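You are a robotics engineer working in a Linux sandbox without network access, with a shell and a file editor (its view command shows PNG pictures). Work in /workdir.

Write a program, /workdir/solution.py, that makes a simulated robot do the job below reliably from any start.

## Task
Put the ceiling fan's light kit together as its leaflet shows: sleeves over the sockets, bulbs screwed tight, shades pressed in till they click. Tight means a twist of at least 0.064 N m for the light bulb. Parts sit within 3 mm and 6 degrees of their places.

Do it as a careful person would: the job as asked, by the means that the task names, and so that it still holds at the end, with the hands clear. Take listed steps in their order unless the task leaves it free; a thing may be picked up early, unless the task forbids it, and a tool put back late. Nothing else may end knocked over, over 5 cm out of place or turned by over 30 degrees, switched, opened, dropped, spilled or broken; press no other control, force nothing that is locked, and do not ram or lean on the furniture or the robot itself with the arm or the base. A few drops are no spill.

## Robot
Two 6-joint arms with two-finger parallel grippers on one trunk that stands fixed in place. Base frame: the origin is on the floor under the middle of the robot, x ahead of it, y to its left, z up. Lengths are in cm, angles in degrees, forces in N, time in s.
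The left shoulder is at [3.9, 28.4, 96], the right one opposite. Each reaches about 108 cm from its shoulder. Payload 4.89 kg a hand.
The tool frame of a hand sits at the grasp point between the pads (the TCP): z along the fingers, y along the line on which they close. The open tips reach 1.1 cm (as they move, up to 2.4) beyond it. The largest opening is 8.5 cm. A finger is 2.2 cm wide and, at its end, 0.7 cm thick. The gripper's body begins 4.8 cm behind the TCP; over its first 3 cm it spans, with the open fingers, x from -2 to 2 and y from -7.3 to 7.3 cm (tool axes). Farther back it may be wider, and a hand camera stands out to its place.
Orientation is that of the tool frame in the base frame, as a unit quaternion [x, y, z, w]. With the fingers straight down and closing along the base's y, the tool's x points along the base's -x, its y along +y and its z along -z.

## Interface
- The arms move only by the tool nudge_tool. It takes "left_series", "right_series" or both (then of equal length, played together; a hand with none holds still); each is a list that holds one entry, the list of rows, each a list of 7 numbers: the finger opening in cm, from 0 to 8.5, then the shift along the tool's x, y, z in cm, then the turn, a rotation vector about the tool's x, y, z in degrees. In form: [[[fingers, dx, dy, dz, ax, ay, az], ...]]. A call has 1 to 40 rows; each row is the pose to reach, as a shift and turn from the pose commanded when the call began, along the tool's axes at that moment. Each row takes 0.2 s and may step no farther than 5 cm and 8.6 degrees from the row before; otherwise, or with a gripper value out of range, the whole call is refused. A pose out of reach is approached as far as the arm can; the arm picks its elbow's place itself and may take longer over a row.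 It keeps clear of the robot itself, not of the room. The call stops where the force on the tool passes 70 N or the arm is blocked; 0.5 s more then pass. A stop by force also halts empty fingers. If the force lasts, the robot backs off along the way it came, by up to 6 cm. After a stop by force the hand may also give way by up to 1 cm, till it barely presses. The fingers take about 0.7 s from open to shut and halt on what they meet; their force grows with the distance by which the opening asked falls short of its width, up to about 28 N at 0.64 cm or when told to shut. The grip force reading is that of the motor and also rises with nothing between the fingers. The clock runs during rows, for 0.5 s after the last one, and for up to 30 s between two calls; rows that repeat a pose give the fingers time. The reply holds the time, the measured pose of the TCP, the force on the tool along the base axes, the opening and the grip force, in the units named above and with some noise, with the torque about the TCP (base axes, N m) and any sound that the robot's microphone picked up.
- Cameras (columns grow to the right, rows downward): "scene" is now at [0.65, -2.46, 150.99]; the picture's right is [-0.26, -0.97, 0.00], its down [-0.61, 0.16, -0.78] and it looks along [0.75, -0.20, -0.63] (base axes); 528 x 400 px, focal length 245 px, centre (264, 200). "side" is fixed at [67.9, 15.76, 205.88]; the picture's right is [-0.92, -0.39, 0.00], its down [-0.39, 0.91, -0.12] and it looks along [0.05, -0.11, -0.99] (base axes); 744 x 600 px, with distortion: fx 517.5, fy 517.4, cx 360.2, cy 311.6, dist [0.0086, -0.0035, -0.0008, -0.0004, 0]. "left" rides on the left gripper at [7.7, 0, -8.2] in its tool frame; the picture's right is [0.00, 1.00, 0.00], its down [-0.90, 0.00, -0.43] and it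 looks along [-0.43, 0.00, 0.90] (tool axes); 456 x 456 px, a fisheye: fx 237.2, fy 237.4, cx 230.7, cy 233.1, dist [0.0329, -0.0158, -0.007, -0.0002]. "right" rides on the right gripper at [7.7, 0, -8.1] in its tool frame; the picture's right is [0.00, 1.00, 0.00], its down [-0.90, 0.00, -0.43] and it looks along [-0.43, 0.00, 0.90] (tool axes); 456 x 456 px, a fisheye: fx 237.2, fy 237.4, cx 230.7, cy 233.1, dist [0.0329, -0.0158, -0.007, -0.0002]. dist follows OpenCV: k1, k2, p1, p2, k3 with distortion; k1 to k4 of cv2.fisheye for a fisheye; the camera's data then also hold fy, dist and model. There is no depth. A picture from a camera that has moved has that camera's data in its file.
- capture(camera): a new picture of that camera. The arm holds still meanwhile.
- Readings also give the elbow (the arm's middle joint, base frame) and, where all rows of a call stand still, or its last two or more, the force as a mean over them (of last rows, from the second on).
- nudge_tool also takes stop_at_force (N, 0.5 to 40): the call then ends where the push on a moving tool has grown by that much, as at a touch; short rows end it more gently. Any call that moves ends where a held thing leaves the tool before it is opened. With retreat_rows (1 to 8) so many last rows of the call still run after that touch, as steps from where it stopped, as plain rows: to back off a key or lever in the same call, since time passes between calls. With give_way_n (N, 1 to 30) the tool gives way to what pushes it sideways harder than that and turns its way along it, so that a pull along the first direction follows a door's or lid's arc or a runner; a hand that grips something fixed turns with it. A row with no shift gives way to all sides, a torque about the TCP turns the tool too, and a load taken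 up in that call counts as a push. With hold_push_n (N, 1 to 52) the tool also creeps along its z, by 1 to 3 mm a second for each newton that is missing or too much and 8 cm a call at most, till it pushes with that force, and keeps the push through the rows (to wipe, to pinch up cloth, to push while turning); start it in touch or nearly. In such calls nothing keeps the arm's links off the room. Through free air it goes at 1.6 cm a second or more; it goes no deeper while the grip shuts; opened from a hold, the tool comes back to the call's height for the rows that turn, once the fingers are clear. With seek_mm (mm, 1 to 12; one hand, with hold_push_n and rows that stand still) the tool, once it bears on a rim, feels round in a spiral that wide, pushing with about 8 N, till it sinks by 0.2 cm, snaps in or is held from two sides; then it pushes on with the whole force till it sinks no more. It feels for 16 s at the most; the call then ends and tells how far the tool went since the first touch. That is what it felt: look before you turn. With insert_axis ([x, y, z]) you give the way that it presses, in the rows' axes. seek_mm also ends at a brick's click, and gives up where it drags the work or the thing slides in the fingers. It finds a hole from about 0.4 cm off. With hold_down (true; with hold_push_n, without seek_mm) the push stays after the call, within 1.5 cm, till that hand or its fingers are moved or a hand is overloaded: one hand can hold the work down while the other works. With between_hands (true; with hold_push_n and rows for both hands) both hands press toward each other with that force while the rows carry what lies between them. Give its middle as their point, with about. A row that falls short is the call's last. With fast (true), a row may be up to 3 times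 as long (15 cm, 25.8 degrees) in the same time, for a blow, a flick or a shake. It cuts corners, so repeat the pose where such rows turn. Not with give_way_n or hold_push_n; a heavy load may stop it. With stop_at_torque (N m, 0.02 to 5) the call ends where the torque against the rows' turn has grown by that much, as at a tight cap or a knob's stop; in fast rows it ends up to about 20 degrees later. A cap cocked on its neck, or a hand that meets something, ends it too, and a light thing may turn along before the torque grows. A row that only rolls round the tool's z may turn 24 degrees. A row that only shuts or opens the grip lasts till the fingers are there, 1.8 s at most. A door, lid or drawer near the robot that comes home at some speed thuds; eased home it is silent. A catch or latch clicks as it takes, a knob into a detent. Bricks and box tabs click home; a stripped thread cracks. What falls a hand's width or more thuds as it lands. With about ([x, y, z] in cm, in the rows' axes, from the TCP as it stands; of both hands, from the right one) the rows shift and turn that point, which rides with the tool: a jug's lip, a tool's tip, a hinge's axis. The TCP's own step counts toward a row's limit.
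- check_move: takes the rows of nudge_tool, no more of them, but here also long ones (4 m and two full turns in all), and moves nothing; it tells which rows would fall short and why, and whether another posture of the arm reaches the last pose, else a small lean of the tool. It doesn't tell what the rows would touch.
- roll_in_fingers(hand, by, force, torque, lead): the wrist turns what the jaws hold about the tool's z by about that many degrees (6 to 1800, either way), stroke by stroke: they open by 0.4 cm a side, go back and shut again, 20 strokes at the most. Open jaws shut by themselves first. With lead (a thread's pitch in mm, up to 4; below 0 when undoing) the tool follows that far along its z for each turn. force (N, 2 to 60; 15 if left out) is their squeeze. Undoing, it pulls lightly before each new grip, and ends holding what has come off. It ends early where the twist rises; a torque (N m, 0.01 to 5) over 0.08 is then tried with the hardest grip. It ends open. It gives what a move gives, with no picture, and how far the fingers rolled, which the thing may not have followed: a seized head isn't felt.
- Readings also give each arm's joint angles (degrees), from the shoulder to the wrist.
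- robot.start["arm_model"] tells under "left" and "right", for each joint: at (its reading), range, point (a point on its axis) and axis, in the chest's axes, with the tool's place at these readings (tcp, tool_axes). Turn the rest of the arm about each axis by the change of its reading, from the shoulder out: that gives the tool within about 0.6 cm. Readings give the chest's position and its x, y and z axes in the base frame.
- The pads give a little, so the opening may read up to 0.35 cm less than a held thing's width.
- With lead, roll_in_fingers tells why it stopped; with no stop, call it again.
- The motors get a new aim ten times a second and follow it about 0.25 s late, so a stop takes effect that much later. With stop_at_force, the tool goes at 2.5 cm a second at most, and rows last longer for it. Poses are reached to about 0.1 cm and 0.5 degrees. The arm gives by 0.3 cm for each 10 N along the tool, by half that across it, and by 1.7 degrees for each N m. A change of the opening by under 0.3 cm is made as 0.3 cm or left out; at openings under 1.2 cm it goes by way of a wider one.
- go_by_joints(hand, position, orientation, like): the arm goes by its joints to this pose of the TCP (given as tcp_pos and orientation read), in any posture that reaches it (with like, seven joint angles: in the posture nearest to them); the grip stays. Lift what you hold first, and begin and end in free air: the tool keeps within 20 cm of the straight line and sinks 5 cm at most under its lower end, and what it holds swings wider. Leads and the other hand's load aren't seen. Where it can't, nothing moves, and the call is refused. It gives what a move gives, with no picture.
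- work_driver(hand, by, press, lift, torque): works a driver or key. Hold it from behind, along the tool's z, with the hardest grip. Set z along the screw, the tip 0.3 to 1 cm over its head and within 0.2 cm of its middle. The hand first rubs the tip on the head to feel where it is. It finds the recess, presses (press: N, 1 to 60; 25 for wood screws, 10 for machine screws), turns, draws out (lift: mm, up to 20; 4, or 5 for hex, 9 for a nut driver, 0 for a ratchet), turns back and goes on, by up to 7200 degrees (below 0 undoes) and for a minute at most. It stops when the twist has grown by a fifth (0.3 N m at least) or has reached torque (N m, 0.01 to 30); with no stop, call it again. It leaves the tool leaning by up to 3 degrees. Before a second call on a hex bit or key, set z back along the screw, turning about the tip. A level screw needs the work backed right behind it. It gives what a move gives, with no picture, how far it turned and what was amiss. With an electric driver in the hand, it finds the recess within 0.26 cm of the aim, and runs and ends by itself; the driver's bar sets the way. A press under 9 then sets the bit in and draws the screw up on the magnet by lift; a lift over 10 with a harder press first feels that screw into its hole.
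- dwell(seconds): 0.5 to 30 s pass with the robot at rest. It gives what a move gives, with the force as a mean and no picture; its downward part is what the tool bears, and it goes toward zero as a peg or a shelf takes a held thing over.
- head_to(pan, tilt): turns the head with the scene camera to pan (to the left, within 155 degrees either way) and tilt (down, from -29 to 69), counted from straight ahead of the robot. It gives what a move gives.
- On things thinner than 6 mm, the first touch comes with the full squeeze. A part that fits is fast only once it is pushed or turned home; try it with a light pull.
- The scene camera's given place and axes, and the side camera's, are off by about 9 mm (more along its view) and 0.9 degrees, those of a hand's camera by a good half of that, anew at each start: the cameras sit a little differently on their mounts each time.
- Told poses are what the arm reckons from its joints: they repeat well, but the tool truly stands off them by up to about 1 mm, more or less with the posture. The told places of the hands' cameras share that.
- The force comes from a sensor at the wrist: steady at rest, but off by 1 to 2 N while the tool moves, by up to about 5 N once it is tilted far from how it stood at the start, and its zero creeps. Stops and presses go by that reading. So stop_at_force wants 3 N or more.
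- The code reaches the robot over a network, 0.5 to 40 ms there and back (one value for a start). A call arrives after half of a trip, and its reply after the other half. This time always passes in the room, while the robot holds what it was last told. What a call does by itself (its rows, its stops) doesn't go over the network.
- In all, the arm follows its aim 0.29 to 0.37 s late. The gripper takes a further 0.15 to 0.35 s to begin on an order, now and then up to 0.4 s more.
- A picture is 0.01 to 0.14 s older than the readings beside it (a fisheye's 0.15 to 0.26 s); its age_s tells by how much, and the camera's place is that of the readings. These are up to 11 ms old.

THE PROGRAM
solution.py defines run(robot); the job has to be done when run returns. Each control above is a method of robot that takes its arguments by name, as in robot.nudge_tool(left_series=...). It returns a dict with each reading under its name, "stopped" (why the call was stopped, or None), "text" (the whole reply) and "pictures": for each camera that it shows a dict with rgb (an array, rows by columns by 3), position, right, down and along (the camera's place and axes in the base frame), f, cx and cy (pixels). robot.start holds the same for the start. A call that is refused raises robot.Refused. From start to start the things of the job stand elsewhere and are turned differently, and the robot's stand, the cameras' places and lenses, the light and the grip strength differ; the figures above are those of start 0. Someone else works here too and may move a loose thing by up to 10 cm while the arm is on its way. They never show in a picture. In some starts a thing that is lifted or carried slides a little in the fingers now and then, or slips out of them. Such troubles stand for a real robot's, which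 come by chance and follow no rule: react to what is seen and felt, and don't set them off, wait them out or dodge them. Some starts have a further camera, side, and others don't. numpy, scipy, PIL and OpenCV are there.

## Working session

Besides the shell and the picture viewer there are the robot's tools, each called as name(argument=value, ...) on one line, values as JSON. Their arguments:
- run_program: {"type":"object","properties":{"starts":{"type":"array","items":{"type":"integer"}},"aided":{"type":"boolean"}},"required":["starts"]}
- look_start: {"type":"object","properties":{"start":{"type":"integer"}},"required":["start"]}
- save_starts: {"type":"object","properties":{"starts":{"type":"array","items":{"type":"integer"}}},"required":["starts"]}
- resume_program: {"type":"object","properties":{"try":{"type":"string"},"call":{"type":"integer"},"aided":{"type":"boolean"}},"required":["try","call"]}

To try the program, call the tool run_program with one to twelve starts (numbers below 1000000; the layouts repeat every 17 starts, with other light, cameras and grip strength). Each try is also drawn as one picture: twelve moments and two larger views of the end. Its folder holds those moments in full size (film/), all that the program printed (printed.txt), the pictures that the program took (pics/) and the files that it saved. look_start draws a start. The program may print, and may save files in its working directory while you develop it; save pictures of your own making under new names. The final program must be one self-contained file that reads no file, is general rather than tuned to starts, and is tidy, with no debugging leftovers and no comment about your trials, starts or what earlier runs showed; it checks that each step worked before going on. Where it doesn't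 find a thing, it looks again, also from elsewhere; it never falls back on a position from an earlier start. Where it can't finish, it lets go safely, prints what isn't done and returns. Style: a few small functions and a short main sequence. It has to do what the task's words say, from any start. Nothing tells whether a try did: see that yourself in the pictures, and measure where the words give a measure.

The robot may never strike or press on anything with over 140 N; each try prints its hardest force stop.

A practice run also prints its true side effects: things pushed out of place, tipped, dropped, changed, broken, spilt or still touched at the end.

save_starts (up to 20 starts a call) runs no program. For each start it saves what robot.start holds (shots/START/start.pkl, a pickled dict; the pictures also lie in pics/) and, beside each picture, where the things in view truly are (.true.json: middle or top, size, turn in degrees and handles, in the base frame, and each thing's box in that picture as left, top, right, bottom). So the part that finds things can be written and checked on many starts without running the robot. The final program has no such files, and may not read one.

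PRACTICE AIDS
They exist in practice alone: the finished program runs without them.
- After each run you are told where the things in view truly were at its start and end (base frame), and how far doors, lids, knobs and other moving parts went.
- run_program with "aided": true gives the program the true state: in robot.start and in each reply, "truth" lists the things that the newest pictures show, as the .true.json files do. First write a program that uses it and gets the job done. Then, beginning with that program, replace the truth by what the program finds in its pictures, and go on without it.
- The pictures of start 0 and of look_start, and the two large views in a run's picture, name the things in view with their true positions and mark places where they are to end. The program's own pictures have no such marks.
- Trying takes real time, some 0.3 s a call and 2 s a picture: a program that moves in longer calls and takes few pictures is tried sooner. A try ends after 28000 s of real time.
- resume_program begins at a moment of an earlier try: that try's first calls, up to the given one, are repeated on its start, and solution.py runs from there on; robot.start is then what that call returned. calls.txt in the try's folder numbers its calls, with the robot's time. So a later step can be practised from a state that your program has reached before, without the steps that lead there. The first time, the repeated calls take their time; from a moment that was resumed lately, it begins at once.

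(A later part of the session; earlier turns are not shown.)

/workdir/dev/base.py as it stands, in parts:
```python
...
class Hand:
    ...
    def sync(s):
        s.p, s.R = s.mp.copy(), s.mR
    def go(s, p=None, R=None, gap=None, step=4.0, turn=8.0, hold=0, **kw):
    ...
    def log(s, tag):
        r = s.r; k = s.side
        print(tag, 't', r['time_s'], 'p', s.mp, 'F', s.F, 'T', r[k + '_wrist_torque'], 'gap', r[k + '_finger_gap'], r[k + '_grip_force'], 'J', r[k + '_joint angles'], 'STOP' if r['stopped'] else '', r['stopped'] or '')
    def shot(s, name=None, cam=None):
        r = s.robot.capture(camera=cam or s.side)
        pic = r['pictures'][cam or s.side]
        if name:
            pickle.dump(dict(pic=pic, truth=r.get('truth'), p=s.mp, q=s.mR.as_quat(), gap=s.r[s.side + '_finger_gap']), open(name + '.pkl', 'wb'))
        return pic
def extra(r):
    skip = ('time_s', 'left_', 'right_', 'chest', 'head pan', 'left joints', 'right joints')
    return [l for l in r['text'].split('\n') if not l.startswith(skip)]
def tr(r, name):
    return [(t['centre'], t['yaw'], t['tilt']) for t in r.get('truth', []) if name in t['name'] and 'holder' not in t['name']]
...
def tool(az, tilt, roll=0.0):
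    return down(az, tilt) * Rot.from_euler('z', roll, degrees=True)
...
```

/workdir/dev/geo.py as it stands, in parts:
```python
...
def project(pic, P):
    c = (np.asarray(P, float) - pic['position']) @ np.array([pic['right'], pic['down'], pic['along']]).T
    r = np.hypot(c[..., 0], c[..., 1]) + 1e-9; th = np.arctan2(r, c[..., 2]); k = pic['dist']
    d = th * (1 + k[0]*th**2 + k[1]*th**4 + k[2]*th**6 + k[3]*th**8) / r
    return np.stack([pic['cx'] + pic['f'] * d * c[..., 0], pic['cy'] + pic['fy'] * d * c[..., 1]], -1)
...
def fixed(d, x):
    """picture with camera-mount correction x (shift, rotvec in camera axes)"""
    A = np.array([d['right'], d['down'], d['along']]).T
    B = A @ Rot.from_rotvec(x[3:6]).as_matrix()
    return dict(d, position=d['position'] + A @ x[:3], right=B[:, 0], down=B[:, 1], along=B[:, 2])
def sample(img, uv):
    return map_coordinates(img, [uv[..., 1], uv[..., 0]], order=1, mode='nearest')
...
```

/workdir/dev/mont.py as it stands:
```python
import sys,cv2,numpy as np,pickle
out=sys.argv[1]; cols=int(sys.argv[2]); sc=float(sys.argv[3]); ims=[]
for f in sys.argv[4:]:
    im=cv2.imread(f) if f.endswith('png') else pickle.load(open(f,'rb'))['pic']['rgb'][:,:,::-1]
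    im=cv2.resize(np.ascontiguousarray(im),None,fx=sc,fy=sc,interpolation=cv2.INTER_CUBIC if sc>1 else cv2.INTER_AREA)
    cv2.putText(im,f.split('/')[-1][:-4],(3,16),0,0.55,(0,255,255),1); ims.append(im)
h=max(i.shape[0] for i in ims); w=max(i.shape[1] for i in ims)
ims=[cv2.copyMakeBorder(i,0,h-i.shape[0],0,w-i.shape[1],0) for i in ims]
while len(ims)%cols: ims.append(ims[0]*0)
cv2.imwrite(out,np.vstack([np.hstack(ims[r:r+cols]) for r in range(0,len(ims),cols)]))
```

resume_program(try="runs/007_start0", call=82, aided=true)

```text
start 0: the program ran to its end; ended at 261 s after 25 calls; force stops 0; side effects: none; picture: runs/009_start0/film.png
truly, at the start (base frame, cm): fan light fitter middle [81.9, -18.0, 89.6], turned -102.0 degrees; socket sleeve middle [71.0, 16.3, 87.5], turned -15.0 degrees; socket sleeve middle [69.5, 10.3, 87.5], turned -11.0 degrees; socket sleeve middle [100.6, 15.0, 87.5], turned -28.0 degrees; light bulb middle [71.6, 3.9, 90.5], turned -9.0 degrees; bell shade middle [74.9, -38.2, 90.2], turned 5.0 degrees; light bulb middle [78.0, 2.9, 90.5], turned -9.0 degrees; bell shade middle [94.4, -37.1, 90.2], turned -7.0 degrees; light bulb middle [84.4, 1.8, 90.5], turned -9.0 degrees; bell shade middle [74.6, -53.0, 90.2], turned -26.0 degrees; light kit leaflet middle [84.9, 38.7, 99.1], turned -90.0 degrees
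truly, at the end (base frame, cm): fan light fitter middle [82.1, -17.5, 89.6], turned -98.0 degrees; socket sleeve middle [71.0, 16.3, 87.5], turned -15.0 degrees; socket sleeve middle [77.1, -9.6, 91.5], turned 82.0 degrees; socket sleeve middle [100.6, 15.0, 87.5], turned -28.0 degrees; light bulb middle [77.1, -9.6, 96.0], turned 4.0 degrees; bell shade middle [77.1, -9.6, 94.2], turned 14.0 degrees; light bulb middle [78.0, 2.9, 90.5], turned -9.0 degrees; bell shade middle [94.4, -37.1, 90.2], turned -7.0 degrees; light bulb middle [84.4, 1.8, 90.5], turned -9.0 degrees; bell shade middle [74.6, -53.0, 90.2], turned -26.0 degrees; bulb holder middle [78.0, 2.9, 86.9], turned -99.0 degrees; hall chest first centre drawer middle [79.9, -3.0, 72.1], slid to 0.0 (shut 0.0, open 30.0)
truly, parts that move: hall chest first centre drawer slides from 0 (shut) to 300 (open) mm: 0 at the start, 0 to 0 on the way, 0 at the end; hall chest first right drawer slides from 0 (shut) to 300 (open) mm: 0 at the start, 0 to 0 on the way, 0 at the end; hall chest second centre drawer slides from 0 (shut) to 300 (open) mm: 0 at the start, 0 to 0 on the way, 0 at the end
pre t 227.0 p [ 77.16  -9.58 101.02] F [-0.8  0.  -0.2] T [-0.01, -0.11, 0.01] gap 7.6 0.1 J [14.6, 41.4, 0.0, 52.5, 93.5, 90.0, 14.6]  
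touch t 229.9 p [77.17 -9.57 99.74] F [-0.7 -0.7  0.7] T [0.06, -0.1, 0.0] gap 7.6 0.0 J [14.6, 41.4, 0.0, 54.3, 95.5, 89.9, 14.6] STOP stopped in row 12 (right hand): the force on the tool changed by as much as was asked; the commanded pose now lies on the row's line, as far along as the tool got
[77.17 -9.56 99.72] [-0.5  0.   3.2] 7.6 [] [([77.1, -9.6, 94.3], 10.0, 0)] [([82.1, -17.5, 89.6], -98.0, 0)]
[77.17 -9.54 99.64] [-1.  -0.3  5.6] 7.68 [] [([77.2, -9.6, 94.3], 10.0, 0)] [([82.1, -17.5, 89.6], -98.0, 0)]
[77.18 -9.63 99.43] [-0.9 -0.1  5.7] 7.76 [] [([77.2, -9.6, 94.3], 11.0, 0)] [([82.1, -17.5, 89.6], -98.0, 0)]
[77.14 -9.62 99.12] [-0.9 -1.2  4.5] 8.48 [] [([77.2, -9.6, 94.3], 11.0, 0)] [([82.1, -17.5, 89.6], -98.0, 0)]
[77.15 -9.69 99.4 ] [-0.3  0.3  1. ] 7.68 ['stopped in row 1 (right hand): the held thing left the tool; the commanded pose is now the measured one'] [([77.2, -9.6, 94.3], 11.0, 0)] [([82.1, -17.5, 89.6], -98.0, 0)]
[77.15 -9.73 99.38] [-0.7 -0.1  3.3] 7.72 [] [([77.2, -9.6, 94.3], 11.0, 0)] [([82.1, -17.5, 89.6], -98.0, 0)]
[77.16 -9.72 99.4 ] [-0.1 -0.1  5.5] 7.6 [] [([77.2, -9.6, 94.3], 11.0, 0)] [([82.1, -17.5, 89.6], -98.0, 0)]
[77.2  -9.8  99.39] [-2.5 -2.  12.9] 7.36 [] [([77.2, -9.6, 94.3], 11.0, 0)] [([82.1, -17.5, 89.6], -98.0, 0)]
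[77.14 -9.82 99.29] [-1.8 -3.2 15. ] 7.47 [] [([77.1, -9.6, 94.3], 11.0, 1)] [([82.1, -17.5, 89.6], -98.0, 0)]
[77.15 -9.7  98.6 ] [-0.7 -0.4  5. ] 7.57 ['heard: snap'] [([77.1, -9.6, 94.2], 11.0, 0)] [([82.1, -17.5, 89.6], -98.0, 0)]
[77.16 -9.7  98.5 ] [-1.  -1.   7.1] 7.64 [] [([77.1, -9.6, 94.2], 11.0, 0)] [([82.1, -17.5, 89.6], -98.0, 0)]
[77.16 -9.72 98.3 ] [-1.6 -0.4  7. ] 7.68 [] [([77.1, -9.6, 94.2], 11.0, 0)] [([82.1, -17.5, 89.6], -98.0, 0)]
[77.16 -9.7  98.01] [-1.3 -0.8  5. ] 7.68 [] [([77.1, -9.6, 94.2], 11.0, 0)] [([82.1, -17.5, 89.6], -98.0, 0)]
[77.21 -9.7  97.66] [-0.2  0.4  3.9] 7.72 [] [([77.1, -9.6, 94.2], 11.0, 0)] [([82.1, -17.5, 89.6], -98.0, 0)]
[77.15 -9.7  97.54] [-0.7 -0.5  3.7] 7.36 [] [([77.1, -9.6, 94.2], 11.0, 0)] [([82.1, -17.5, 89.6], -98.0, 0)]
[77.13 -9.71 97.32] [-0.8  0.1  3.6] 7.68 ['heard: pop'] [([77.1, -9.6, 94.2], 13.0, 0)] [([82.1, -17.5, 89.6], -98.0, 0)]
[([77.1, -9.6, 94.2], 14.0, 0), ([94.4, -37.1, 90.2], -7.0, 0), ([74.6, -53.0, 90.2], -26.0, 0)] [([82.1, -17.5, 89.6], -98.0, 0)]
```

```bash
cd /workdir; D=$(ls -d runs/* | tail -1); python3 dev/mont.py pics/a.png 3 1.3 $D/{touch,pushed,after}.pkl
```

```text
(no output)
```

View /workdir/pics/a.png

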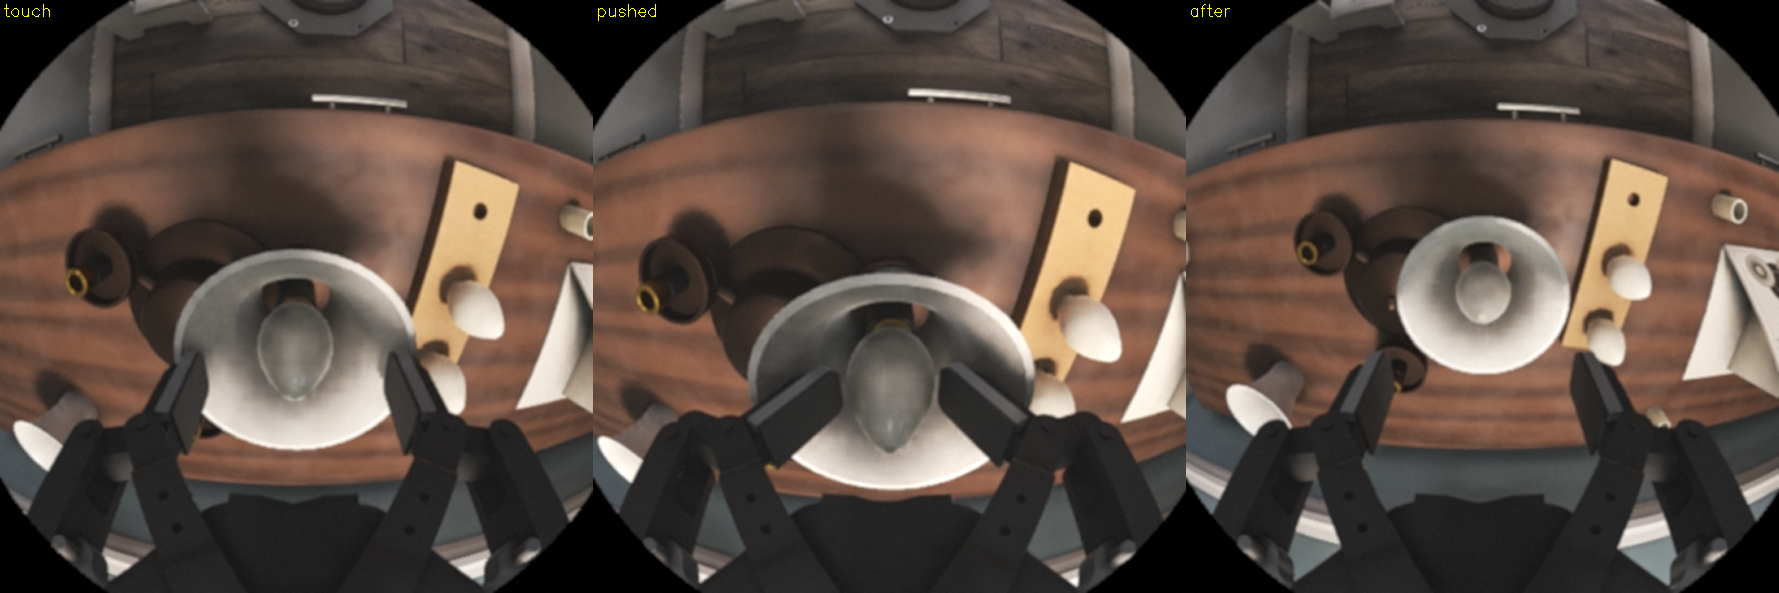

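```bash
cd /workdir; cat > dev/t7.py <<'E'
ANG = 15
def run(robot):
    R = Hand(robot, 'right')
    Q = tool(0, 27, 90); z = Q.apply([0, 0, 1]); c = np.array([77.15, -9.6, 90.0]); g = np.array([-4.75, 0, 8.55])
    R.go(c + g - 5 * z, Q, gap=3); R.go(c + g, step=1, stop_at_force=4); R.log('in')
    R.go(gap=0, hold=2); R.log('grip'); r = robot.capture(camera='right'); print(tr(r, 'shade')[:1], tr(r, 'fitter'))
    d = np.array([np.sin(np.radians(ANG)), 0, -np.cos(np.radians(ANG))]); n = 0
    for k in range(16):
        r = R.go(R.p + 0.12 * d, hold=3, stop_at_force=35); print(R.mp, R.F, r['right_wrist_torque'], r['right_finger_gap'], extra(r), tr(r, 'shade')[:1], tr(r, 'fitter'))
        if n or 'heard' in r['text']: n += 1
        if n > 4 or R.F[2] > 45: break
    R.shot('pushed')
    R.sync(); R.go(R.p - 0.001 * d, hold=2, stop_at_force=35); R.log('sync')
    for k in range(8):
        r = R.go(R.p - 0.1 * d, hold=3, stop_at_force=35); print(R.mp, R.F, r['right_wrist_torque'], r['right_finger_gap'], extra(r), tr(r, 'shade')[:1], tr(r, 'fitter'))
    R.go(gap=2.5, hold=2, stop_at_force=35); R.sync(); R.go(R.p - 5 * z); R.shot('left'); r = robot.capture(camera='right'); print(tr(r, 'shade'), tr(r, 'fitter'))
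E
cat dev/base.py dev/t7.py > solution.py
```

```text
(no output)
```

resume_program(try="runs/007_start0", call=82, aided=true)

```text
start 0: the program ran to its end; ended at 269 s after 34 calls; force stops 0; side effects: none; picture: runs/010_start0/film.png
truly, at the start (base frame, cm): fan light fitter middle [81.9, -18.0, 89.6], turned -102.0 degrees; socket sleeve middle [71.0, 16.3, 87.5], turned -15.0 degrees; socket sleeve middle [69.5, 10.3, 87.5], turned -11.0 degrees; socket sleeve middle [100.6, 15.0, 87.5], turned -28.0 degrees; light bulb middle [71.6, 3.9, 90.5], turned -9.0 degrees; bell shade middle [74.9, -38.2, 90.2], turned 5.0 degrees; light bulb middle [78.0, 2.9, 90.5], turned -9.0 degrees; bell shade middle [94.4, -37.1, 90.2], turned -7.0 degrees; light bulb middle [84.4, 1.8, 90.5], turned -9.0 degrees; bell shade middle [74.6, -53.0, 90.2], turned -26.0 degrees; light kit leaflet middle [84.9, 38.7, 99.1], turned -90.0 degrees
truly, at the end (base frame, cm): fan light fitter middle [82.2, -17.5, 89.6], turned -99.0 degrees; socket sleeve middle [71.0, 16.3, 87.5], turned -15.0 degrees; socket sleeve middle [77.3, -9.6, 91.5], turned 81.0 degrees; socket sleeve middle [100.6, 15.0, 87.5], turned -28.0 degrees; light bulb middle [77.2, -9.6, 96.0], turned 4.0 degrees; bell shade middle [77.2, -9.6, 94.3], turned 11.0 degrees; light bulb middle [78.0, 2.9, 90.5], turned -9.0 degrees; bell shade middle [94.4, -37.1, 90.2], turned -7.0 degrees; light bulb middle [84.4, 1.8, 90.5], turned -9.0 degrees; bell shade middle [74.6, -53.0, 90.2], turned -26.0 degrees; bulb holder middle [78.0, 2.9, 86.9], turned -99.0 degrees; hall chest first centre drawer middle [79.9, -3.0, 72.1], slid to 0.0 (shut 0.0, open 30.0)
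truly, parts that move: hall chest first centre drawer slides from 0 (shut) to 300 (open) mm: 0 at the start, 0 to 0 on the way, 0 at the end; hall chest first right drawer slides from 0 (shut) to 300 (open) mm: 0 at the start, 0 to 0 on the way, 0 at the end
]
[72.64 -9.51 98.39] [-6.2 -1.2 17.7] [0.06, -0.76, -0.03] 0.68 [] [([77.3, -9.5, 94.2], 10.0, 0)] [([82.1, -17.5, 89.6], -99.0, 0)]
[72.65 -9.52 98.39] [-7.5 -0.3 19.3] [0.09, -0.73, -0.01] 0.68 [] [([77.3, -9.6, 94.2], 10.0, 0)] [([82.1, -17.5, 89.6], -99.0, 0)]
[72.65 -9.51 98.39] [-9.  -2.5 21.5] [0.08, -0.73, -0.02] 0.68 [] [([77.3, -9.6, 94.2], 10.0, 0)] [([82.2, -17.5, 89.6], -99.0, 0)]
[72.66 -9.51 98.38] [-9.6 -3.  24.6] [0.09, -0.76, -0.01] 0.68 [] [([77.3, -9.5, 94.2], 10.0, 0)] [([82.2, -17.5, 89.6], -99.0, 0)]
[72.67 -9.5  98.38] [-12.8  -2.6  26.1] [0.06, -0.79, -0.06] 0.68 [] [([77.3, -9.5, 94.2], 10.0, 0)] [([82.2, -17.5, 89.6], -99.0, 0)]
[72.68 -9.49 98.36] [-12.7  -2.9  27.9] [0.09, -0.75, -0.05] 0.68 [] [([77.3, -9.5, 94.2], 10.0, 0)] [([82.2, -17.5, 89.6], -99.0, 0)]
sync t 252.8 p [72.69 -9.48 98.36] F [-12.3  -2.3  27.6] T [0.09, -0.75, -0.05] gap 0.68 28.1 J [18.5, 27.2, 0.0, 91.6, 146.2, 98.8, 106.8]  
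[72.71 -9.47 98.34] [-11.2  -0.3  26.1] [0.05, -0.73, -0.07] 0.68 [] [([77.3, -9.5, 94.2], 10.0, 0)] [([82.2, -17.5, 89.6], -99.0, 0)]
[72.72 -9.47 98.34] [-8.4 -0.3 24.1] [0.09, -0.77, -0.05] 0.68 [] [([77.4, -9.5, 94.2], 10.0, 0)] [([82.2, -17.5, 89.6], -99.0, 0)]
[72.72 -9.48 98.34] [-8.2 -0.2 23. ] [0.08, -0.77, -0.04] 0.68 [] [([77.4, -9.5, 94.2], 10.0, 0)] [([82.2, -17.5, 89.6], -99.0, 0)]
[72.73 -9.48 98.34] [-7.8  0.1 21. ] [0.08, -0.75, -0.05] 0.68 [] [([77.4, -9.5, 94.2], 10.0, 0)] [([82.2, -17.5, 89.6], -99.0, 0)]
[72.73 -9.48 98.34] [-4.9 -0.2 19.1] [0.11, -0.79, -0.01] 0.68 [] [([77.4, -9.5, 94.2], 10.0, 0)] [([82.2, -17.5, 89.6], -99.0, 0)]
[72.73 -9.49 98.34] [-4.6 -0.6 17.1] [0.17, -0.81, 0.01] 0.68 [] [([77.4, -9.6, 94.2], 10.0, 0)] [([82.2, -17.5, 89.6], -99.0, 0)]
[72.74 -9.49 98.34] [-4.4 -0.3 15.6] [0.15, -0.79, 0.02] 0.68 [] [([77.4, -9.6, 94.2], 10.0, 0)] [([82.2, -17.5, 89.6], -99.0, 0)]
[72.73 -9.49 98.34] [-1.1 -0.4 13.9] [0.18, -0.75, 0.05] 0.68 [] [([77.4, -9.6, 94.2], 10.0, 0)] [([82.2, -17.5, 89.6], -99.0, 0)]
SHORT [ 70.4800475   -9.49       103.01503262] [ 70.71  -9.56 101.98] time_s: 268.6
left_tcp_pos: [44.99, 35.0, 120.02]
left_orientation: [0.0, 1.0, 0.0, 0.0]
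left_ft_force: [-0.3, 0.0, -0.3]
left_wrist_torque: [-0.02, -0.02, -0.03]
left_finger_gap: 8.52
left_grip_force: 0.0
left_joint angles: [-9.6, -15.3, 0.0, 94.7, 79.3, 90.0, -9.6]
left_elbow: [-5.01, 39.41, 136.9
[([77.2, -9.6, 94.3], 11.0, 0), ([94.4, -37.1, 90.2], -7.0, 0), ([74.6, -53.0, 90.2], -26.0, 0)] [([82.2, -17.5, 89.6], -99.0, 0)]
```

```bash
cd /workdir; D=$(ls -d runs/* | tail -1); cut -c1-220 $D/printed.txt | head -14
```

```text
in t 225.8 p [72.44 -9.59 98.57] F [-0.7 -1.1 -0.8] T [0.15, -0.11, 0.12] gap 3.0 0.0 J [18.2, 26.7, 0.0, 90.9, 143.4, 98.0, 106.6]  
grip t 227.7 p [72.53 -9.57 98.66] F [ 2.  -0.7  0.1] T [0.13, -0.58, 0.07] gap 0.72 27.5 J [18.3, 26.6, 0.0, 91.3, 144.6, 98.2, 106.6]  
[([77.1, -9.6, 94.4], 10.0, 1)] [([82.1, -17.5, 89.6], -98.0, 0)]
[72.52 -9.54 98.64] [ 1.2 -1.5  1.4] [0.13, -0.67, 0.07] 0.68 [] [([77.1, -9.6, 94.4], 10.0, 1)] [([82.1, -17.5, 89.6], -98.0, 0)]
[72.54 -9.53 98.62] [-0.7 -1.5  4. ] [0.15, -0.6, 0.08] 0.68 [] [([77.2, -9.6, 94.4], 10.0, 1)] [([82.1, -17.5, 89.6], -98.0, 0)]
[72.53 -9.52 98.6 ] [-1.3 -1.4  5.5] [0.17, -0.66, 0.09] 0.68 [] [([77.2, -9.6, 94.3], 10.0, 0)] [([82.1, -17.5, 89.6], -98.0, 0)]
[72.54 -9.51 98.58] [-1.7 -1.5  6.6] [0.13, -0.78, 0.06] 0.68 [] [([77.2, -9.6, 94.3], 10.0, 0)] [([82.1, -17.5, 89.6], -98.0, 0)]
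[72.53 -9.52 98.57] [-2.1 -2.2  8.7] [0.18, -0.79, 0.08] 0.72 [] [([77.2, -9.6, 94.3], 10.0, 0)] [([82.1, -17.5, 89.6], -98.0, 0)]
[72.56 -9.51 98.57] [-4.6 -2.  10.7] [0.1, -0.73, 0.04] 0.72 [] [([77.2, -9.6, 94.3], 10.0, 0)] [([82.1, -17.5, 89.6], -98.0, 0)]
[72.57 -9.51 98.56] [-5.4 -2.4 12.8] [0.14, -0.68, 0.05] 0.72 [] [([77.2, -9.6, 94.3], 10.0, 0)] [([82.1, -17.5, 89.6], -98.0, 0)]
[72.57 -9.51 98.56] [-5.7 -2.5 14.3] [0.11, -0.71, 0.03] 0.68 [] [([77.2, -9.6, 94.3], 10.0, 0)] [([82.1, -17.5, 89.6], -98.0, 0)]
[72.61 -9.53 98.54] [-7.1 -2.5 17.9] [0.11, -0.64, 0.07] 0.68 [] [([77.2, -9.6, 94.3], 10.0, 0)] [([82.1, -17.5, 89.6], -98.0, 0)]
[72.59 -9.51 98.53] [-6.6 -2.6 19.2] [0.07, -0.74, 0.05] 0.68 [] [([77.2, -9.6, 94.3], 10.0, 0)] [([82.1, -17.5, 89.6], -98.0, 0)]
[72.64 -9.51 98.39] [-6.2 -1.2 17.7] [0.06, -0.76, -0.03] 0.68 [] [([77.3, -9.5, 94.2], 10.0, 0)] [([82.1, -17.5, 89.6], -99.0, 0)]
```

```bash
cd /workdir; cat >> dev/geo.py <<'E'
def ring3(c, lean, r, a):
    n = Rot.from_rotvec([-lean[1], lean[0], 0])
    return c + n.apply(np.stack([np.cos(a), np.sin(a), 0*a], -1) * np.asarray(r)[..., None])
def rimfit(pic, c, r=5.1, free=(0,1,2,3,4), lean=(0,0), spans=(0.9,0.4,0.25)):
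    img = np.log(cv2.GaussianBlur(pic['rgb'].min(-1).astype(np.float32),(0,0),0.6) + 20)
    v = np.r_[c, lean].astype(float); a = np.linspace(0, 2*np.pi, 120, endpoint=False); free=list(free)
    for span in spans:
        uv = project(pic, ring3(v[:3], v[3:], r, a)); t = np.roll(uv, -1, 0) - np.roll(uv, 1, 0)
        n = np.stack([t[:, 1], -t[:, 0]], -1); n /= np.linalg.norm(n, axis=1)[:, None]
        n *= np.sign((n * (uv - uv.mean(0))).sum())
        s = np.arange(-span*14, span*14, 0.25)
        prof = sample(img, uv[:, None] + n[:, None] * s[:, None]); g = prof[:, :-4] - prof[:, 4:]
        k = g.argmax(1); e = s[k + 2]; ok = g.max(1) > 0.06
        def res(w):
            u = v.copy(); u[free] = w
            return (((project(pic, ring3(u[:3], u[3:], r, a)) - uv) * n).sum(1) - e)[ok]
        f = least_squares(res, v[free], loss='cauchy', f_scale=0.4); v[free] = f.x
    return v, (np.abs(f.fun) < 0.7).sum() / len(a)
E
cat > dev/o4.py <<'E'
import sys; sys.path.insert(0,'dev')
from geo import *
np.set_printoptions(precision=3,suppress=True,linewidth=160)
x=np.load('dev/x0.npy')
for f in sys.argv[1:]:
    pic=fixed(pickle.load(open(f,'rb'))['pic'],x)
    v,q=rimfit(pic,[77.1,-9.6,98.6]); print(f,v[:3],np.degrees(v[3:]),q, rimfit(pic,[77.1,-9.6,98.6],free=(0,1,2))[0][:3])
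E
python3 dev/o4.py runs/008*/before.pkl runs/008*/after.pkl runs/009*/after.pkl runs/007*/left.pkl runs/010*/left.pkl runs/010*/pushed.pkl
```

```text
runs/008_start0/before.pkl [76.906 -9.67  98.629] [-0.125  0.348] 0.8583333333333333 [76.908 -9.676 98.63 ]
runs/008_start0/after.pkl [76.955 -9.67  98.674] [-0.539  0.485] 0.9333333333333333 [76.944 -9.677 98.706]
runs/009_start0/after.pkl [76.844 -9.636 98.532] [0.076 0.385] 0.9333333333333333 [76.849 -9.651 98.515]
runs/007_start0/left.pkl [79.005 -9.207 98.599] [11.804  4.999] 0.6833333333333333 [76.3   -8.862 99.499]
runs/010_start0/left.pkl [76.957 -9.493 98.621] [-0.427  0.315] 0.85 [76.917 -9.466 98.672]
runs/010_start0/pushed.pkl [77.113 -9.476 98.385] [-0.202  0.481] 0.7083333333333334 [77.087 -9.455 98.402]
```

```bash
cd /workdir; cat > dev/t7.py <<'E'
ANG, TILT, FMAX = 0, 30, 45
def show(R, r): print(R.mp, R.F, r['right_wrist_torque'], r['right_finger_gap'], [e[:40] for e in extra(r)], tr(r, 'shade')[:1], tr(r, 'fitter'), tr(r, 'bulb')[:1])
def run(robot):
    R = Hand(robot, 'right')
    Q = tool(0, TILT, 90); z = Q.apply([0, 0, 1]); c = np.array([77.15, -9.6, 90.0]); g = np.array([-4.95, 0, 8.55])
    R.go(c + g - 5 * z, Q, gap=3); R.go(c + g, step=1, stop_at_force=4); R.log('in')
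    R.go(gap=0, hold=2); R.log('grip'); r = robot.capture(camera='right')
    d = np.array([np.sin(np.radians(ANG)), 0, -np.cos(np.radians(ANG))]); n = 0
    for k in range(20):
        r = R.go(R.p + 0.15 * d, hold=3, stop_at_force=35); show(R, r)
        if n or 'heard' in r['text']: n += 1
        if n > 1 or R.F[2] > FMAX: break
    R.shot('pushed')
    for k in range(20):
        r = R.go(R.p - (0.3 if R.F[2] > 6 else 0.1) * d, hold=3, stop_at_force=35); show(R, r)
        if R.F[2] < -6: break
    R.go(gap=2.5, hold=2, stop_at_force=35); R.sync(); R.go(R.p - 5 * z); R.shot('left'); r = robot.capture(camera='right'); print(tr(r, 'shade'), tr(r, 'fitter'))
E
cat dev/base.py dev/t7.py > solution.py
```

```text
(no output)
```

resume_program(try="runs/007_start0", call=82, aided=true)

```text
start 0: the program ran to its end; ended at 290 s after 49 calls; force stops 0; side effects: none; picture: runs/011_start0/film.png
truly, at the start (base frame, cm): fan light fitter middle [81.9, -18.0, 89.6], turned -102.0 degrees; socket sleeve middle [71.0, 16.3, 87.5], turned -15.0 degrees; socket sleeve middle [69.5, 10.3, 87.5], turned -11.0 degrees; socket sleeve middle [100.6, 15.0, 87.5], turned -28.0 degrees; light bulb middle [71.6, 3.9, 90.5], turned -9.0 degrees; bell shade middle [74.9, -38.2, 90.2], turned 5.0 degrees; light bulb middle [78.0, 2.9, 90.5], turned -9.0 degrees; bell shade middle [94.4, -37.1, 90.2], turned -7.0 degrees; light bulb middle [84.4, 1.8, 90.5], turned -9.0 degrees; bell shade middle [74.6, -53.0, 90.2], turned -26.0 degrees; light kit leaflet middle [84.9, 38.7, 99.1], turned -90.0 degrees
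truly, at the end (base frame, cm): fan light fitter middle [81.8, -17.3, 89.6], turned -95.0 degrees; socket sleeve middle [71.0, 16.3, 87.5], turned -15.0 degrees; socket sleeve middle [76.4, -9.7, 91.5], turned 84.0 degrees; socket sleeve middle [100.6, 15.0, 87.5], turned -28.0 degrees; light bulb middle [76.3, -9.8, 96.0], turned 7.0 degrees; bell shade middle [76.3, -9.8, 94.3], turned 12.0 degrees; light bulb middle [78.0, 2.9, 90.5], turned -9.0 degrees; bell shade middle [94.4, -37.1, 90.2], turned -7.0 degrees; light bulb middle [84.4, 1.8, 90.5], turned -9.0 degrees; bell shade middle [74.6, -53.0, 90.2], turned -26.0 degrees; bulb holder middle [78.0, 2.9, 86.9], turned -99.0 degrees; hall chest first centre drawer middle [79.9, -3.0, 72.1], slid to 0.0 (shut 0.0, open 30.0)
truly, parts that move: hall chest first centre drawer slides from 0 (shut) to 300 (open) mm: 0 at the start, 0 to 0 on the way, 0 at the end; hall chest first right drawer slides from 0 (shut) to 300 (open) mm: 0 at the start, 0 to 0 on the way, 0 at the end
, -0.78, 0.1] 0.64 [] [([76.9, -9.6, 94.3], 12.0, 3)] [([82.2, -17.5, 89.6], -98.0, 0)] [([77.1, -9.6, 96.0], 4.0, 0)]
[72.31 -9.59 98.05] [ 4.2 -0.8  6.3] [0.29, -0.72, 0.11] 0.6 [] [([76.9, -9.6, 94.3], 12.0, 2)] [([82.1, -17.5, 89.6], -98.0, 0)] [([77.1, -9.6, 96.0], 4.0, 0)]
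[72.29 -9.59 98.19] [4.5 0.6 2.9] [0.16, -0.6, 0.13] 0.6 [] [([76.9, -9.6, 94.4], 13.0, 1)] [([82.1, -17.5, 89.6], -98.0, 0)] [([77.0, -9.6, 96.0], 5.0, 0)]
[72.28 -9.58 98.2 ] [4.5 0.3 1.4] [0.15, -0.52, 0.11] 0.6 [] [([76.8, -9.6, 94.4], 13.0, 1)] [([82.1, -17.5, 89.6], -98.0, 0)] [([77.0, -9.6, 96.0], 5.0, 0)]
[72.24 -9.6  98.2 ] [ 3.5 -0.1  0. ] [0.22, -0.51, 0.13] 0.6 [] [([76.8, -9.6, 94.4], 13.0, 1)] [([82.0, -17.4, 89.6], -97.0, 0)] [([76.9, -9.6, 96.0], 5.0, 0)]
[72.29 -9.57 98.22] [ 3.1 -1.1 -1.8] [0.24, -0.49, 0.13] 0.6 [] [([76.8, -9.6, 94.4], 13.0, 1)] [([82.0, -17.4, 89.6], -97.0, 0)] [([76.9, -9.6, 96.0], 5.0, 0)]
[72.18 -9.61 98.29] [ 2.7 -0.3 -1.4] [0.15, -0.4, 0.09] 0.6 [] [([76.6, -9.7, 94.4], 13.0, 1)] [([81.9, -17.4, 89.6], -96.0, 0)] [([76.7, -9.7, 96.0], 6.0, 0)]
[72.22 -9.58 98.35] [ 2.9 -0.3 -1.6] [0.11, -0.36, 0.05] 0.56 [] [([76.6, -9.7, 94.4], 13.0, 1)] [([81.9, -17.4, 89.6], -96.0, 0)] [([76.6, -9.7, 96.0], 6.0, 0)]
[72.25 -9.57 98.4 ] [ 3.  -0.8 -1.7] [0.15, -0.37, 0.09] 0.56 [] [([76.6, -9.7, 94.5], 13.0, 1)] [([81.9, -17.4, 89.6], -96.0, 0)] [([76.6, -9.7, 96.0], 6.0, 0)]
[72.1  -9.55 98.56] [ 0.5 -1.1 -2. ] [0.07, -0.35, 0.06] 0.56 [] [([76.4, -9.7, 94.5], 12.0, 2)] [([81.8, -17.3, 89.6], -95.0, 0)] [([76.3, -9.8, 96.0], 7.0, 0)]
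[72.11 -9.53 98.66] [-0.8 -1.1 -1.7] [0.17, -0.1, 0.1] 0.56 [] [([76.4, -9.7, 94.6], 12.0, 2)] [([81.8, -17.3, 89.6], -95.0, 0)] [([76.3, -9.8, 96.0], 7.0, 0)]
[72.1  -9.54 98.79] [-0.8 -0.9 -2.7] [0.14, -0.09, 0.08] 0.56 [] [([76.4, -9.7, 94.8], 12.0, 3)] [([81.8, -17.3, 89.6], -95.0, 0)] [([76.3, -9.8, 96.0], 7.0, 0)]
[72.12 -9.57 98.84] [-0.8 -1.3 -2.9] [0.19, -0.1, 0.1] 0.56 [] [([76.4, -9.7, 94.8], 12.0, 3)] [([81.8, -17.3, 89.6], -95.0, 0)] [([76.3, -9.8, 96.0], 7.0, 0)]
[72.1  -9.55 99.01] [-0.9 -0.7 -3.2] [0.12, -0.13, 0.05] 0.56 [] [([76.4, -9.7, 95.0], 12.0, 3)] [([81.8, -17.3, 89.6], -95.0, 0)] [([76.3, -9.8, 96.0], 7.0, 0)]
[72.12 -9.58 99.06] [-0.6 -0.9 -3. ] [0.13, -0.08, 0.07] 0.56 [] [([76.4, -9.7, 95.0], 12.0, 3)] [([81.8, -17.3, 89.6], -95.0, 0)] [([76.3, -9.8, 96.0], 7.0, 0)]
[([76.3, -9.8, 94.3], 12.0, 0), ([94.4, -37.1, 90.2], -7.0, 0), ([74.6, -53.0, 90.2], -26.0, 0)] [([81.8, -17.3, 89.6], -95.0, 0)]
```

```bash
cd /workdir; D=$(ls -d runs/* | tail -1); cut -c1-200 $D/printed.txt | head -20
```

```text
in t 225.8 p [72.2  -9.55 98.53] F [-0.7 -1.2 -0.8] T [0.17, -0.12, 0.14] gap 3.0 0.1 J [18.7, 26.3, 0.0, 93.5, 148.4, 99.3, 106.5]  
grip t 227.7 p [72.34 -9.58 98.56] F [ 3.  -0.5 -1.6] T [0.19, -0.53, 0.1] gap 0.64 27.1 J [18.7, 26.3, 0.0, 93.7, 149.3, 99.3, 106.5]  
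[72.36 -9.58 98.55] [ 1.7 -1.3  1.2] [0.23, -0.55, 0.09] 0.64 [] [([77.1, -9.6, 94.3], 11.0, 0)] [([82.1, -17.5, 89.6], -98.0, 0)] [([77.1, -9.6, 96.0], 4.0, 0)]
[72.34 -9.59 98.54] [ 1.9 -1.5  3.1] [0.26, -0.53, 0.11] 0.64 [] [([77.0, -9.6, 94.3], 11.0, 0)] [([82.1, -17.5, 89.6], -98.0, 0)] [([77.1, -9.6, 96.0], 4.0, 0)]
[72.35 -9.58 98.53] [ 0.9 -1.9  6.5] [0.25, -0.54, 0.09] 0.64 [] [([77.1, -9.6, 94.3], 11.0, 0)] [([82.1, -17.5, 89.6], -98.0, 0)] [([77.1, -9.6, 96.0], 4.0, 0)]
[72.32 -9.58 98.52] [ 1.1 -1.7  7.3] [0.24, -0.62, 0.07] 0.64 [] [([77.0, -9.6, 94.3], 11.0, 0)] [([82.1, -17.5, 89.6], -98.0, 0)] [([77.1, -9.6, 96.0], 4.0, 0)]
[72.32 -9.58 98.51] [ 0.4 -2.   9.2] [0.27, -0.62, 0.08] 0.64 [] [([77.0, -9.6, 94.3], 11.0, 0)] [([82.1, -17.5, 89.6], -98.0, 0)] [([77.1, -9.6, 96.0], 4.0, 0)]
[72.27 -9.55 98.47] [-0.3 -1.2 12.3] [0.13, -0.74, 0.08] 0.64 [] [([77.0, -9.6, 94.3], 11.0, 1)] [([82.1, -17.5, 89.6], -98.0, 0)] [([77.1, -9.6, 96.0], 4.0, 0)]
[72.18 -9.59 98.39] [-1.1 -0.9 14.3] [0.19, -0.75, 0.13] 0.64 [] [([77.0, -9.6, 94.3], 11.0, 1)] [([82.1, -17.5, 89.6], -98.0, 0)] [([77.1, -9.6, 96.0], 4.0, 0)]
[72.2  -9.58 98.37] [-2.1 -1.3 16.6] [0.1, -0.76, 0.09] 0.64 [] [([77.0, -9.6, 94.3], 11.0, 2)] [([82.1, -17.5, 89.6], -98.0, 0)] [([77.1, -9.6, 96.0], 4.0, 0)]
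[72.15 -9.57 98.35] [-1.1 -2.6 18.5] [0.11, -0.73, 0.11] 0.68 [] [([77.0, -9.6, 94.3], 11.0, 2)] [([82.1, -17.5, 89.6], -98.0, 0)] [([77.1, -9.6, 96.0], 4.0, 0)]
[72.15 -9.57 98.35] [-2.5 -2.1 20.5] [0.1, -0.71, 0.08] 0.68 [] [([77.0, -9.6, 94.3], 11.0, 2)] [([82.1, -17.5, 89.6], -98.0, 0)] [([77.1, -9.6, 96.0], 4.0, 0)]
[72.14 -9.56 98.34] [-3.  -2.3 23.7] [0.06, -0.69, 0.07] 0.64 [] [([77.0, -9.6, 94.3], 11.0, 2)] [([82.1, -17.5, 89.6], -98.0, 0)] [([77.1, -9.6, 96.0], 4.0, 0)]
[72.13 -9.56 98.34] [-3.3 -2.5 25.8] [0.05, -0.68, 0.05] 0.64 [] [([77.0, -9.6, 94.3], 11.0, 2)] [([82.1, -17.5, 89.6], -98.0, 0)] [([77.1, -9.6, 96.0], 4.0, 0)]
[72.11 -9.57 98.33] [-4.  -2.6 29.4] [0.01, -0.7, 0.04] 0.64 [] [([77.0, -9.6, 94.3], 11.0, 2)] [([82.1, -17.5, 89.6], -98.0, 0)] [([77.1, -9.6, 96.0], 4.0, 0)]
[72.09 -9.57 98.33] [-4.2 -3.  30.9] [0.03, -0.73, 0.05] 0.64 [] [([77.0, -9.6, 94.3], 11.0, 2)] [([82.1, -17.5, 89.6], -98.0, 0)] [([77.1, -9.6, 96.0], 4.0, 0)]
[72.09 -9.55 98.26] [-4.7 -2.9 33.1] [0.04, -0.79, -0.01] 0.64 [] [([76.9, -9.6, 94.3], 11.0, 3)] [([82.1, -17.5, 89.6], -98.0, 0)] [([77.1, -9.6, 96.0], 4.0, 0)]
[72.06 -9.51 98.16] [-4.6 -2.4 34.2] [0.11, -0.75, -0.04] 0.64 [] [([76.9, -9.6, 94.3], 11.0, 3)] [([82.1, -17.5, 89.6], -98.0, 0)] [([77.1, -9.6, 96.0], 4.0, 0)]
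[72.02 -9.52 98.14] [-4.2 -1.  35.8] [0.1, -0.76, -0.02] 0.64 [] [([76.9, -9.6, 94.3], 11.0, 4)] [([82.1, -17.5, 89.6], -98.0, 0)] [([77.1, -9.6, 96.0], 4.0, 0)]
[72.17 -9.5  97.92] [-2.  -0.5 35.8] [0.06, -0.8, -0.09] 0.64 [] [([76.9, -9.6, 94.3], 12.0, 4)] [([82.1, -17.5, 89.6], -98.0, 0)] [([77.1, -9.6, 96.0], 4.0, 0)]
```

```bash
cd /workdir; cat > dev/t7.py <<'E'
ANG, TILT, FMAX = 12, 31, 30
def show(R, r): print(R.mp, R.F, r['right_wrist_torque'], r['right_finger_gap'], [e[:40] for e in extra(r)], tr(r, 'shade')[:1], tr(r, 'bulb')[:1])
def run(robot):
    R = Hand(robot, 'right')
    Q = tool(0, TILT, 90); z = Q.apply([0, 0, 1]); c = np.array([77.15, -9.6, 90.0]); g = np.array([-4.8, 0, 8.55])
    R.go(c + g - 5 * z, Q, gap=3); R.go(c + g, step=1, stop_at_force=4); R.log('in')
    R.go(gap=0, hold=2); R.log('grip'); r = robot.capture(camera='right')
    d = np.array([np.sin(np.radians(ANG)), 0, -np.cos(np.radians(ANG))]); n = 0
    for k in range(20):
        r = R.go(R.p + (0.15 if k > 2 else 0.3) * d, hold=3, stop_at_force=35); show(R, r)
        if n or 'heard' in r['text']: n += 1
        if n > 1 or R.F[2] > FMAX: break
    R.shot('pushed')
    for k in range(20):
        r = R.go(R.p - (0.4 if R.F[2] > 6 else 0.15) * d, hold=3, stop_at_force=35); show(R, r)
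        if R.F[2] < -8 or R.mp[2] > 98.9: break
    show(R, R.go(gap=2.5, hold=2, stop_at_force=35)); R.sync(); show(R, R.go(R.p - 5 * z)); R.shot('left'); r = robot.capture(camera='right'); print(tr(r, 'shade'), tr(r, 'fitter'))
E
cat dev/base.py dev/t7.py > solution.py
```

```text
(no output)
```

resume_program(try="runs/007_start0", call=82, aided=true)

```text
start 0: the program ran to its end; ended at 269 s after 35 calls; force stops 0; side effects: none; picture: runs/012_start0/film.png
truly, at the start (base frame, cm): fan light fitter middle [81.9, -18.0, 89.6], turned -102.0 degrees; socket sleeve middle [71.0, 16.3, 87.5], turned -15.0 degrees; socket sleeve middle [69.5, 10.3, 87.5], turned -11.0 degrees; socket sleeve middle [100.6, 15.0, 87.5], turned -28.0 degrees; light bulb middle [71.6, 3.9, 90.5], turned -9.0 degrees; bell shade middle [74.9, -38.2, 90.2], turned 5.0 degrees; light bulb middle [78.0, 2.9, 90.5], turned -9.0 degrees; bell shade middle [94.4, -37.1, 90.2], turned -7.0 degrees; light bulb middle [84.4, 1.8, 90.5], turned -9.0 degrees; bell shade middle [74.6, -53.0, 90.2], turned -26.0 degrees; light kit leaflet middle [84.9, 38.7, 99.1], turned -90.0 degrees
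truly, at the end (base frame, cm): fan light fitter middle [82.0, -17.5, 89.6], turned -97.0 degrees; socket sleeve middle [71.0, 16.3, 87.5], turned -15.0 degrees; socket sleeve middle [76.8, -9.7, 91.5], turned 83.0 degrees; socket sleeve middle [100.6, 15.0, 87.5], turned -28.0 degrees; light bulb middle [76.8, -9.7, 96.0], turned 5.0 degrees; bell shade middle [76.7, -9.7, 94.3], turned 13.0 degrees; light bulb middle [78.0, 2.9, 90.5], turned -9.0 degrees; bell shade middle [94.4, -37.1, 90.2], turned -7.0 degrees; light bulb middle [84.4, 1.8, 90.5], turned -9.0 degrees; bell shade middle [74.6, -53.0, 90.2], turned -26.0 degrees; bulb holder middle [78.0, 2.9, 86.9], turned -99.0 degrees; hall chest first centre drawer middle [79.9, -3.0, 72.1], slid to 0.0 (shut 0.0, open 30.0)
truly, parts that move: hall chest first centre drawer slides from 0 (shut) to 300 (open) mm: 0 at the start, 0 to 0 on the way, 0 at the end; hall chest first right drawer slides from 0 (shut) to 300 (open) mm: 0 at the start, 0 to 0 on the way, 0 at the end
 [] [([77.2, -9.5, 94.2], 12.0, 0)] [([77.2, -9.6, 96.0], 4.0, 0)]
[72.65 -9.47 98.09] [-4.1  0.  26.9] [0.02, -0.4, 0.01] 0.56 [] [([77.2, -9.5, 94.2], 12.0, 0)] [([77.2, -9.6, 96.0], 4.0, 0)]
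[72.64 -9.47 98.08] [-4.5 -0.3 28.8] [0.04, -0.44, 0.05] 0.56 [] [([77.2, -9.5, 94.2], 13.0, 0)] [([77.2, -9.6, 96.0], 4.0, 0)]
[72.66 -9.47 98.09] [-6.  -0.1 32.4] [0.02, -0.32, 0.04] 0.56 [] [([77.2, -9.5, 94.2], 13.0, 0)] [([77.2, -9.6, 96.0], 4.0, 0)]
[72.67 -9.47 98.09] [-3.6 -0.4 25.1] [0.1, -0.41, 0.08] 0.56 [] [([77.2, -9.5, 94.2], 13.0, 0)] [([77.2, -9.6, 96.0], 4.0, 0)]
[72.66 -9.48 98.09] [-1.2 -0.4 18.2] [0.15, -0.51, 0.1] 0.56 [] [([77.2, -9.5, 94.2], 13.0, 0)] [([77.2, -9.6, 96.0], 4.0, 0)]
[72.61 -9.48 98.08] [ 0.8  0.  11. ] [0.18, -0.55, 0.09] 0.56 [] [([77.2, -9.5, 94.2], 13.0, 1)] [([77.2, -9.6, 96.0], 4.0, 0)]
[72.57 -9.51 98.12] [ 1.1 -0.8  4.8] [0.2, -0.45, 0.11] 0.56 [] [([77.0, -9.5, 94.2], 13.0, 0)] [([77.2, -9.6, 96.0], 4.0, 0)]
[72.53 -9.56 98.12] [ 2.  -1.1  2.5] [0.24, -0.53, 0.12] 0.56 [] [([77.0, -9.6, 94.2], 13.0, 0)] [([77.2, -9.6, 96.0], 4.0, 0)]
[72.54 -9.55 98.12] [ 2.4 -1.3 -0.6] [0.18, -0.48, 0.07] 0.56 [] [([77.0, -9.6, 94.2], 13.0, 0)] [([77.2, -9.6, 96.0], 4.0, 0)]
[72.5  -9.57 98.13] [ 2.5 -1.8 -1.7] [0.16, -0.46, 0.12] 0.56 [] [([77.0, -9.6, 94.2], 13.0, 0)] [([77.1, -9.6, 96.0], 4.0, 0)]
[72.5  -9.57 98.18] [ 2.4 -1.3 -1.7] [0.13, -0.36, 0.09] 0.56 [] [([76.9, -9.6, 94.2], 13.0, 1)] [([77.0, -9.6, 96.0], 4.0, 0)]
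[72.49 -9.59 98.39] [ 2.5 -0.7 -1.9] [0.05, -0.38, 0.03] 0.56 [] [([76.9, -9.6, 94.4], 13.0, 1)] [([76.9, -9.7, 96.0], 5.0, 0)]
[72.34 -9.55 98.63] [ 0.2 -0.9 -2.4] [0.14, -0.17, 0.09] 0.56 [] [([76.7, -9.6, 94.6], 13.0, 1)] [([76.8, -9.7, 96.0], 5.0, 0)]
[72.33 -9.57 98.75] [ 0.2 -1.  -3.6] [0.13, -0.21, 0.07] 0.56 [] [([76.7, -9.6, 94.8], 13.0, 1)] [([76.8, -9.7, 96.0], 5.0, 0)]
[72.3  -9.54 98.9 ] [ 1.1 -1.6 -3.7] [0.11, -0.31, 0.08] 0.56 [] [([76.7, -9.6, 94.9], 13.0, 1)] [([76.8, -9.7, 96.0], 5.0, 0)]
[72.27 -9.55 99.02] [ 2.1 -1.5 -3.3] [0.06, -0.22, 0.03] 0.56 [] [([76.7, -9.6, 95.1], 13.0, 1)] [([76.8, -9.7, 96.0], 5.0, 0)]
[72.28 -9.55 99.12] [-0.5 -0.3 -2.1] [0.07, -0.19, 0.04] 2.48 [] [([76.7, -9.7, 94.3], 13.0, 0)] [([76.8, -9.7, 96.0], 5.0, 0)]
[ 69.67  -9.6  103.4 ] [-0.4 -0.4 -2.6] [0.07, -0.2, 0.03] 2.48 [] [([76.7, -9.7, 94.3], 13.0, 0)] [([76.8, -9.7, 96.0], 5.0, 0)]
[([76.7, -9.7, 94.3], 13.0, 0), ([94.4, -37.1, 90.2], -7.0, 0), ([74.6, -53.0, 90.2], -26.0, 0)] [([82.0, -17.5, 89.6], -97.0, 0)]
```

```bash
cd /workdir; D=$(ls -d runs/* | tail -1); cut -c1-200 $D/printed.txt | head -12
```

```text
in t 225.8 p [72.32 -9.56 98.55] F [-0.7 -1.1 -1. ] T [0.15, -0.12, 0.13] gap 3.0 0.1 J [18.8, 26.4, 0.0, 93.7, 149.4, 99.7, 106.4]  
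grip t 227.7 p [72.41 -9.59 98.58] F [ 1.7 -0.7 -1.3] T [0.12, -0.48, 0.07] gap 0.64 27.0 J [18.8, 26.4, 0.0, 93.9, 150.3, 99.9, 106.4]  
[72.42 -9.57 98.56] [-0.8 -1.1  3.3] [0.15, -0.49, 0.07] 0.64 [] [([77.1, -9.6, 94.3], 11.0, 0)] [([77.1, -9.6, 96.0], 4.0, 0)]
[72.46 -9.56 98.54] [-1.6 -1.7  8.4] [0.14, -0.57, 0.06] 0.64 [] [([77.2, -9.6, 94.3], 11.0, 0)] [([77.1, -9.6, 96.0], 4.0, 0)]
[72.46 -9.54 98.53] [-4.2 -1.8 14.1] [0.07, -0.56, 0.02] 0.64 [] [([77.2, -9.6, 94.3], 11.0, 0)] [([77.1, -9.6, 96.0], 4.0, 0)]
[72.45 -9.54 98.52] [-5.  -2.2 16. ] [0.09, -0.6, 0.06] 0.64 [] [([77.2, -9.6, 94.3], 11.0, 0)] [([77.1, -9.6, 96.0], 4.0, 0)]
[72.42 -9.53 98.48] [-5.7 -1.8 17.7] [0.0, -0.62, 0.02] 0.64 [] [([77.2, -9.6, 94.3], 11.0, 1)] [([77.1, -9.6, 96.0], 4.0, 0)]
[72.43 -9.55 98.47] [-7.7 -1.8 19.7] [0.0, -0.58, 0.03] 0.64 [] [([77.2, -9.6, 94.3], 11.0, 1)] [([77.2, -9.6, 96.0], 4.0, 0)]
[72.57 -9.53 98.34] [-4.6 -1.3 21.1] [0.07, -0.57, 0.0] 0.6 [] [([77.2, -9.6, 94.2], 11.0, 0)] [([77.2, -9.6, 96.0], 4.0, 0)]
[72.57 -9.52 98.34] [-5.7 -2.6 23.4] [0.03, -0.6, -0.01] 0.6 [] [([77.2, -9.6, 94.2], 11.0, 0)] [([77.2, -9.6, 96.0], 4.0, 0)]
[72.57 -9.52 98.34] [-5.7 -2.9 25.2] [0.06, -0.6, 0.02] 0.6 [] [([77.2, -9.6, 94.2], 11.0, 0)] [([77.2, -9.6, 96.0], 4.0, 0)]
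[72.66 -9.47 98.09] [-4.  -0.7 25.4] [0.09, -0.35, 0.04] 0.56 [] [([77.2, -9.5, 94.2], 12.0, 0)] [([77.2, -9.6, 96.0], 4.0, 0)]
```

```bash
cd /workdir; sed -i 's/^ANG, TILT, FMAX = .*/ANG, TILT, FMAX = 15, 31, 52/; s/(0.15 if k > 2 else 0.3)/(0.2 if k > 2 else 0.4)/' dev/t7.py; cat dev/base.py dev/t7.py > solution.py
```

```text
(no output)
```

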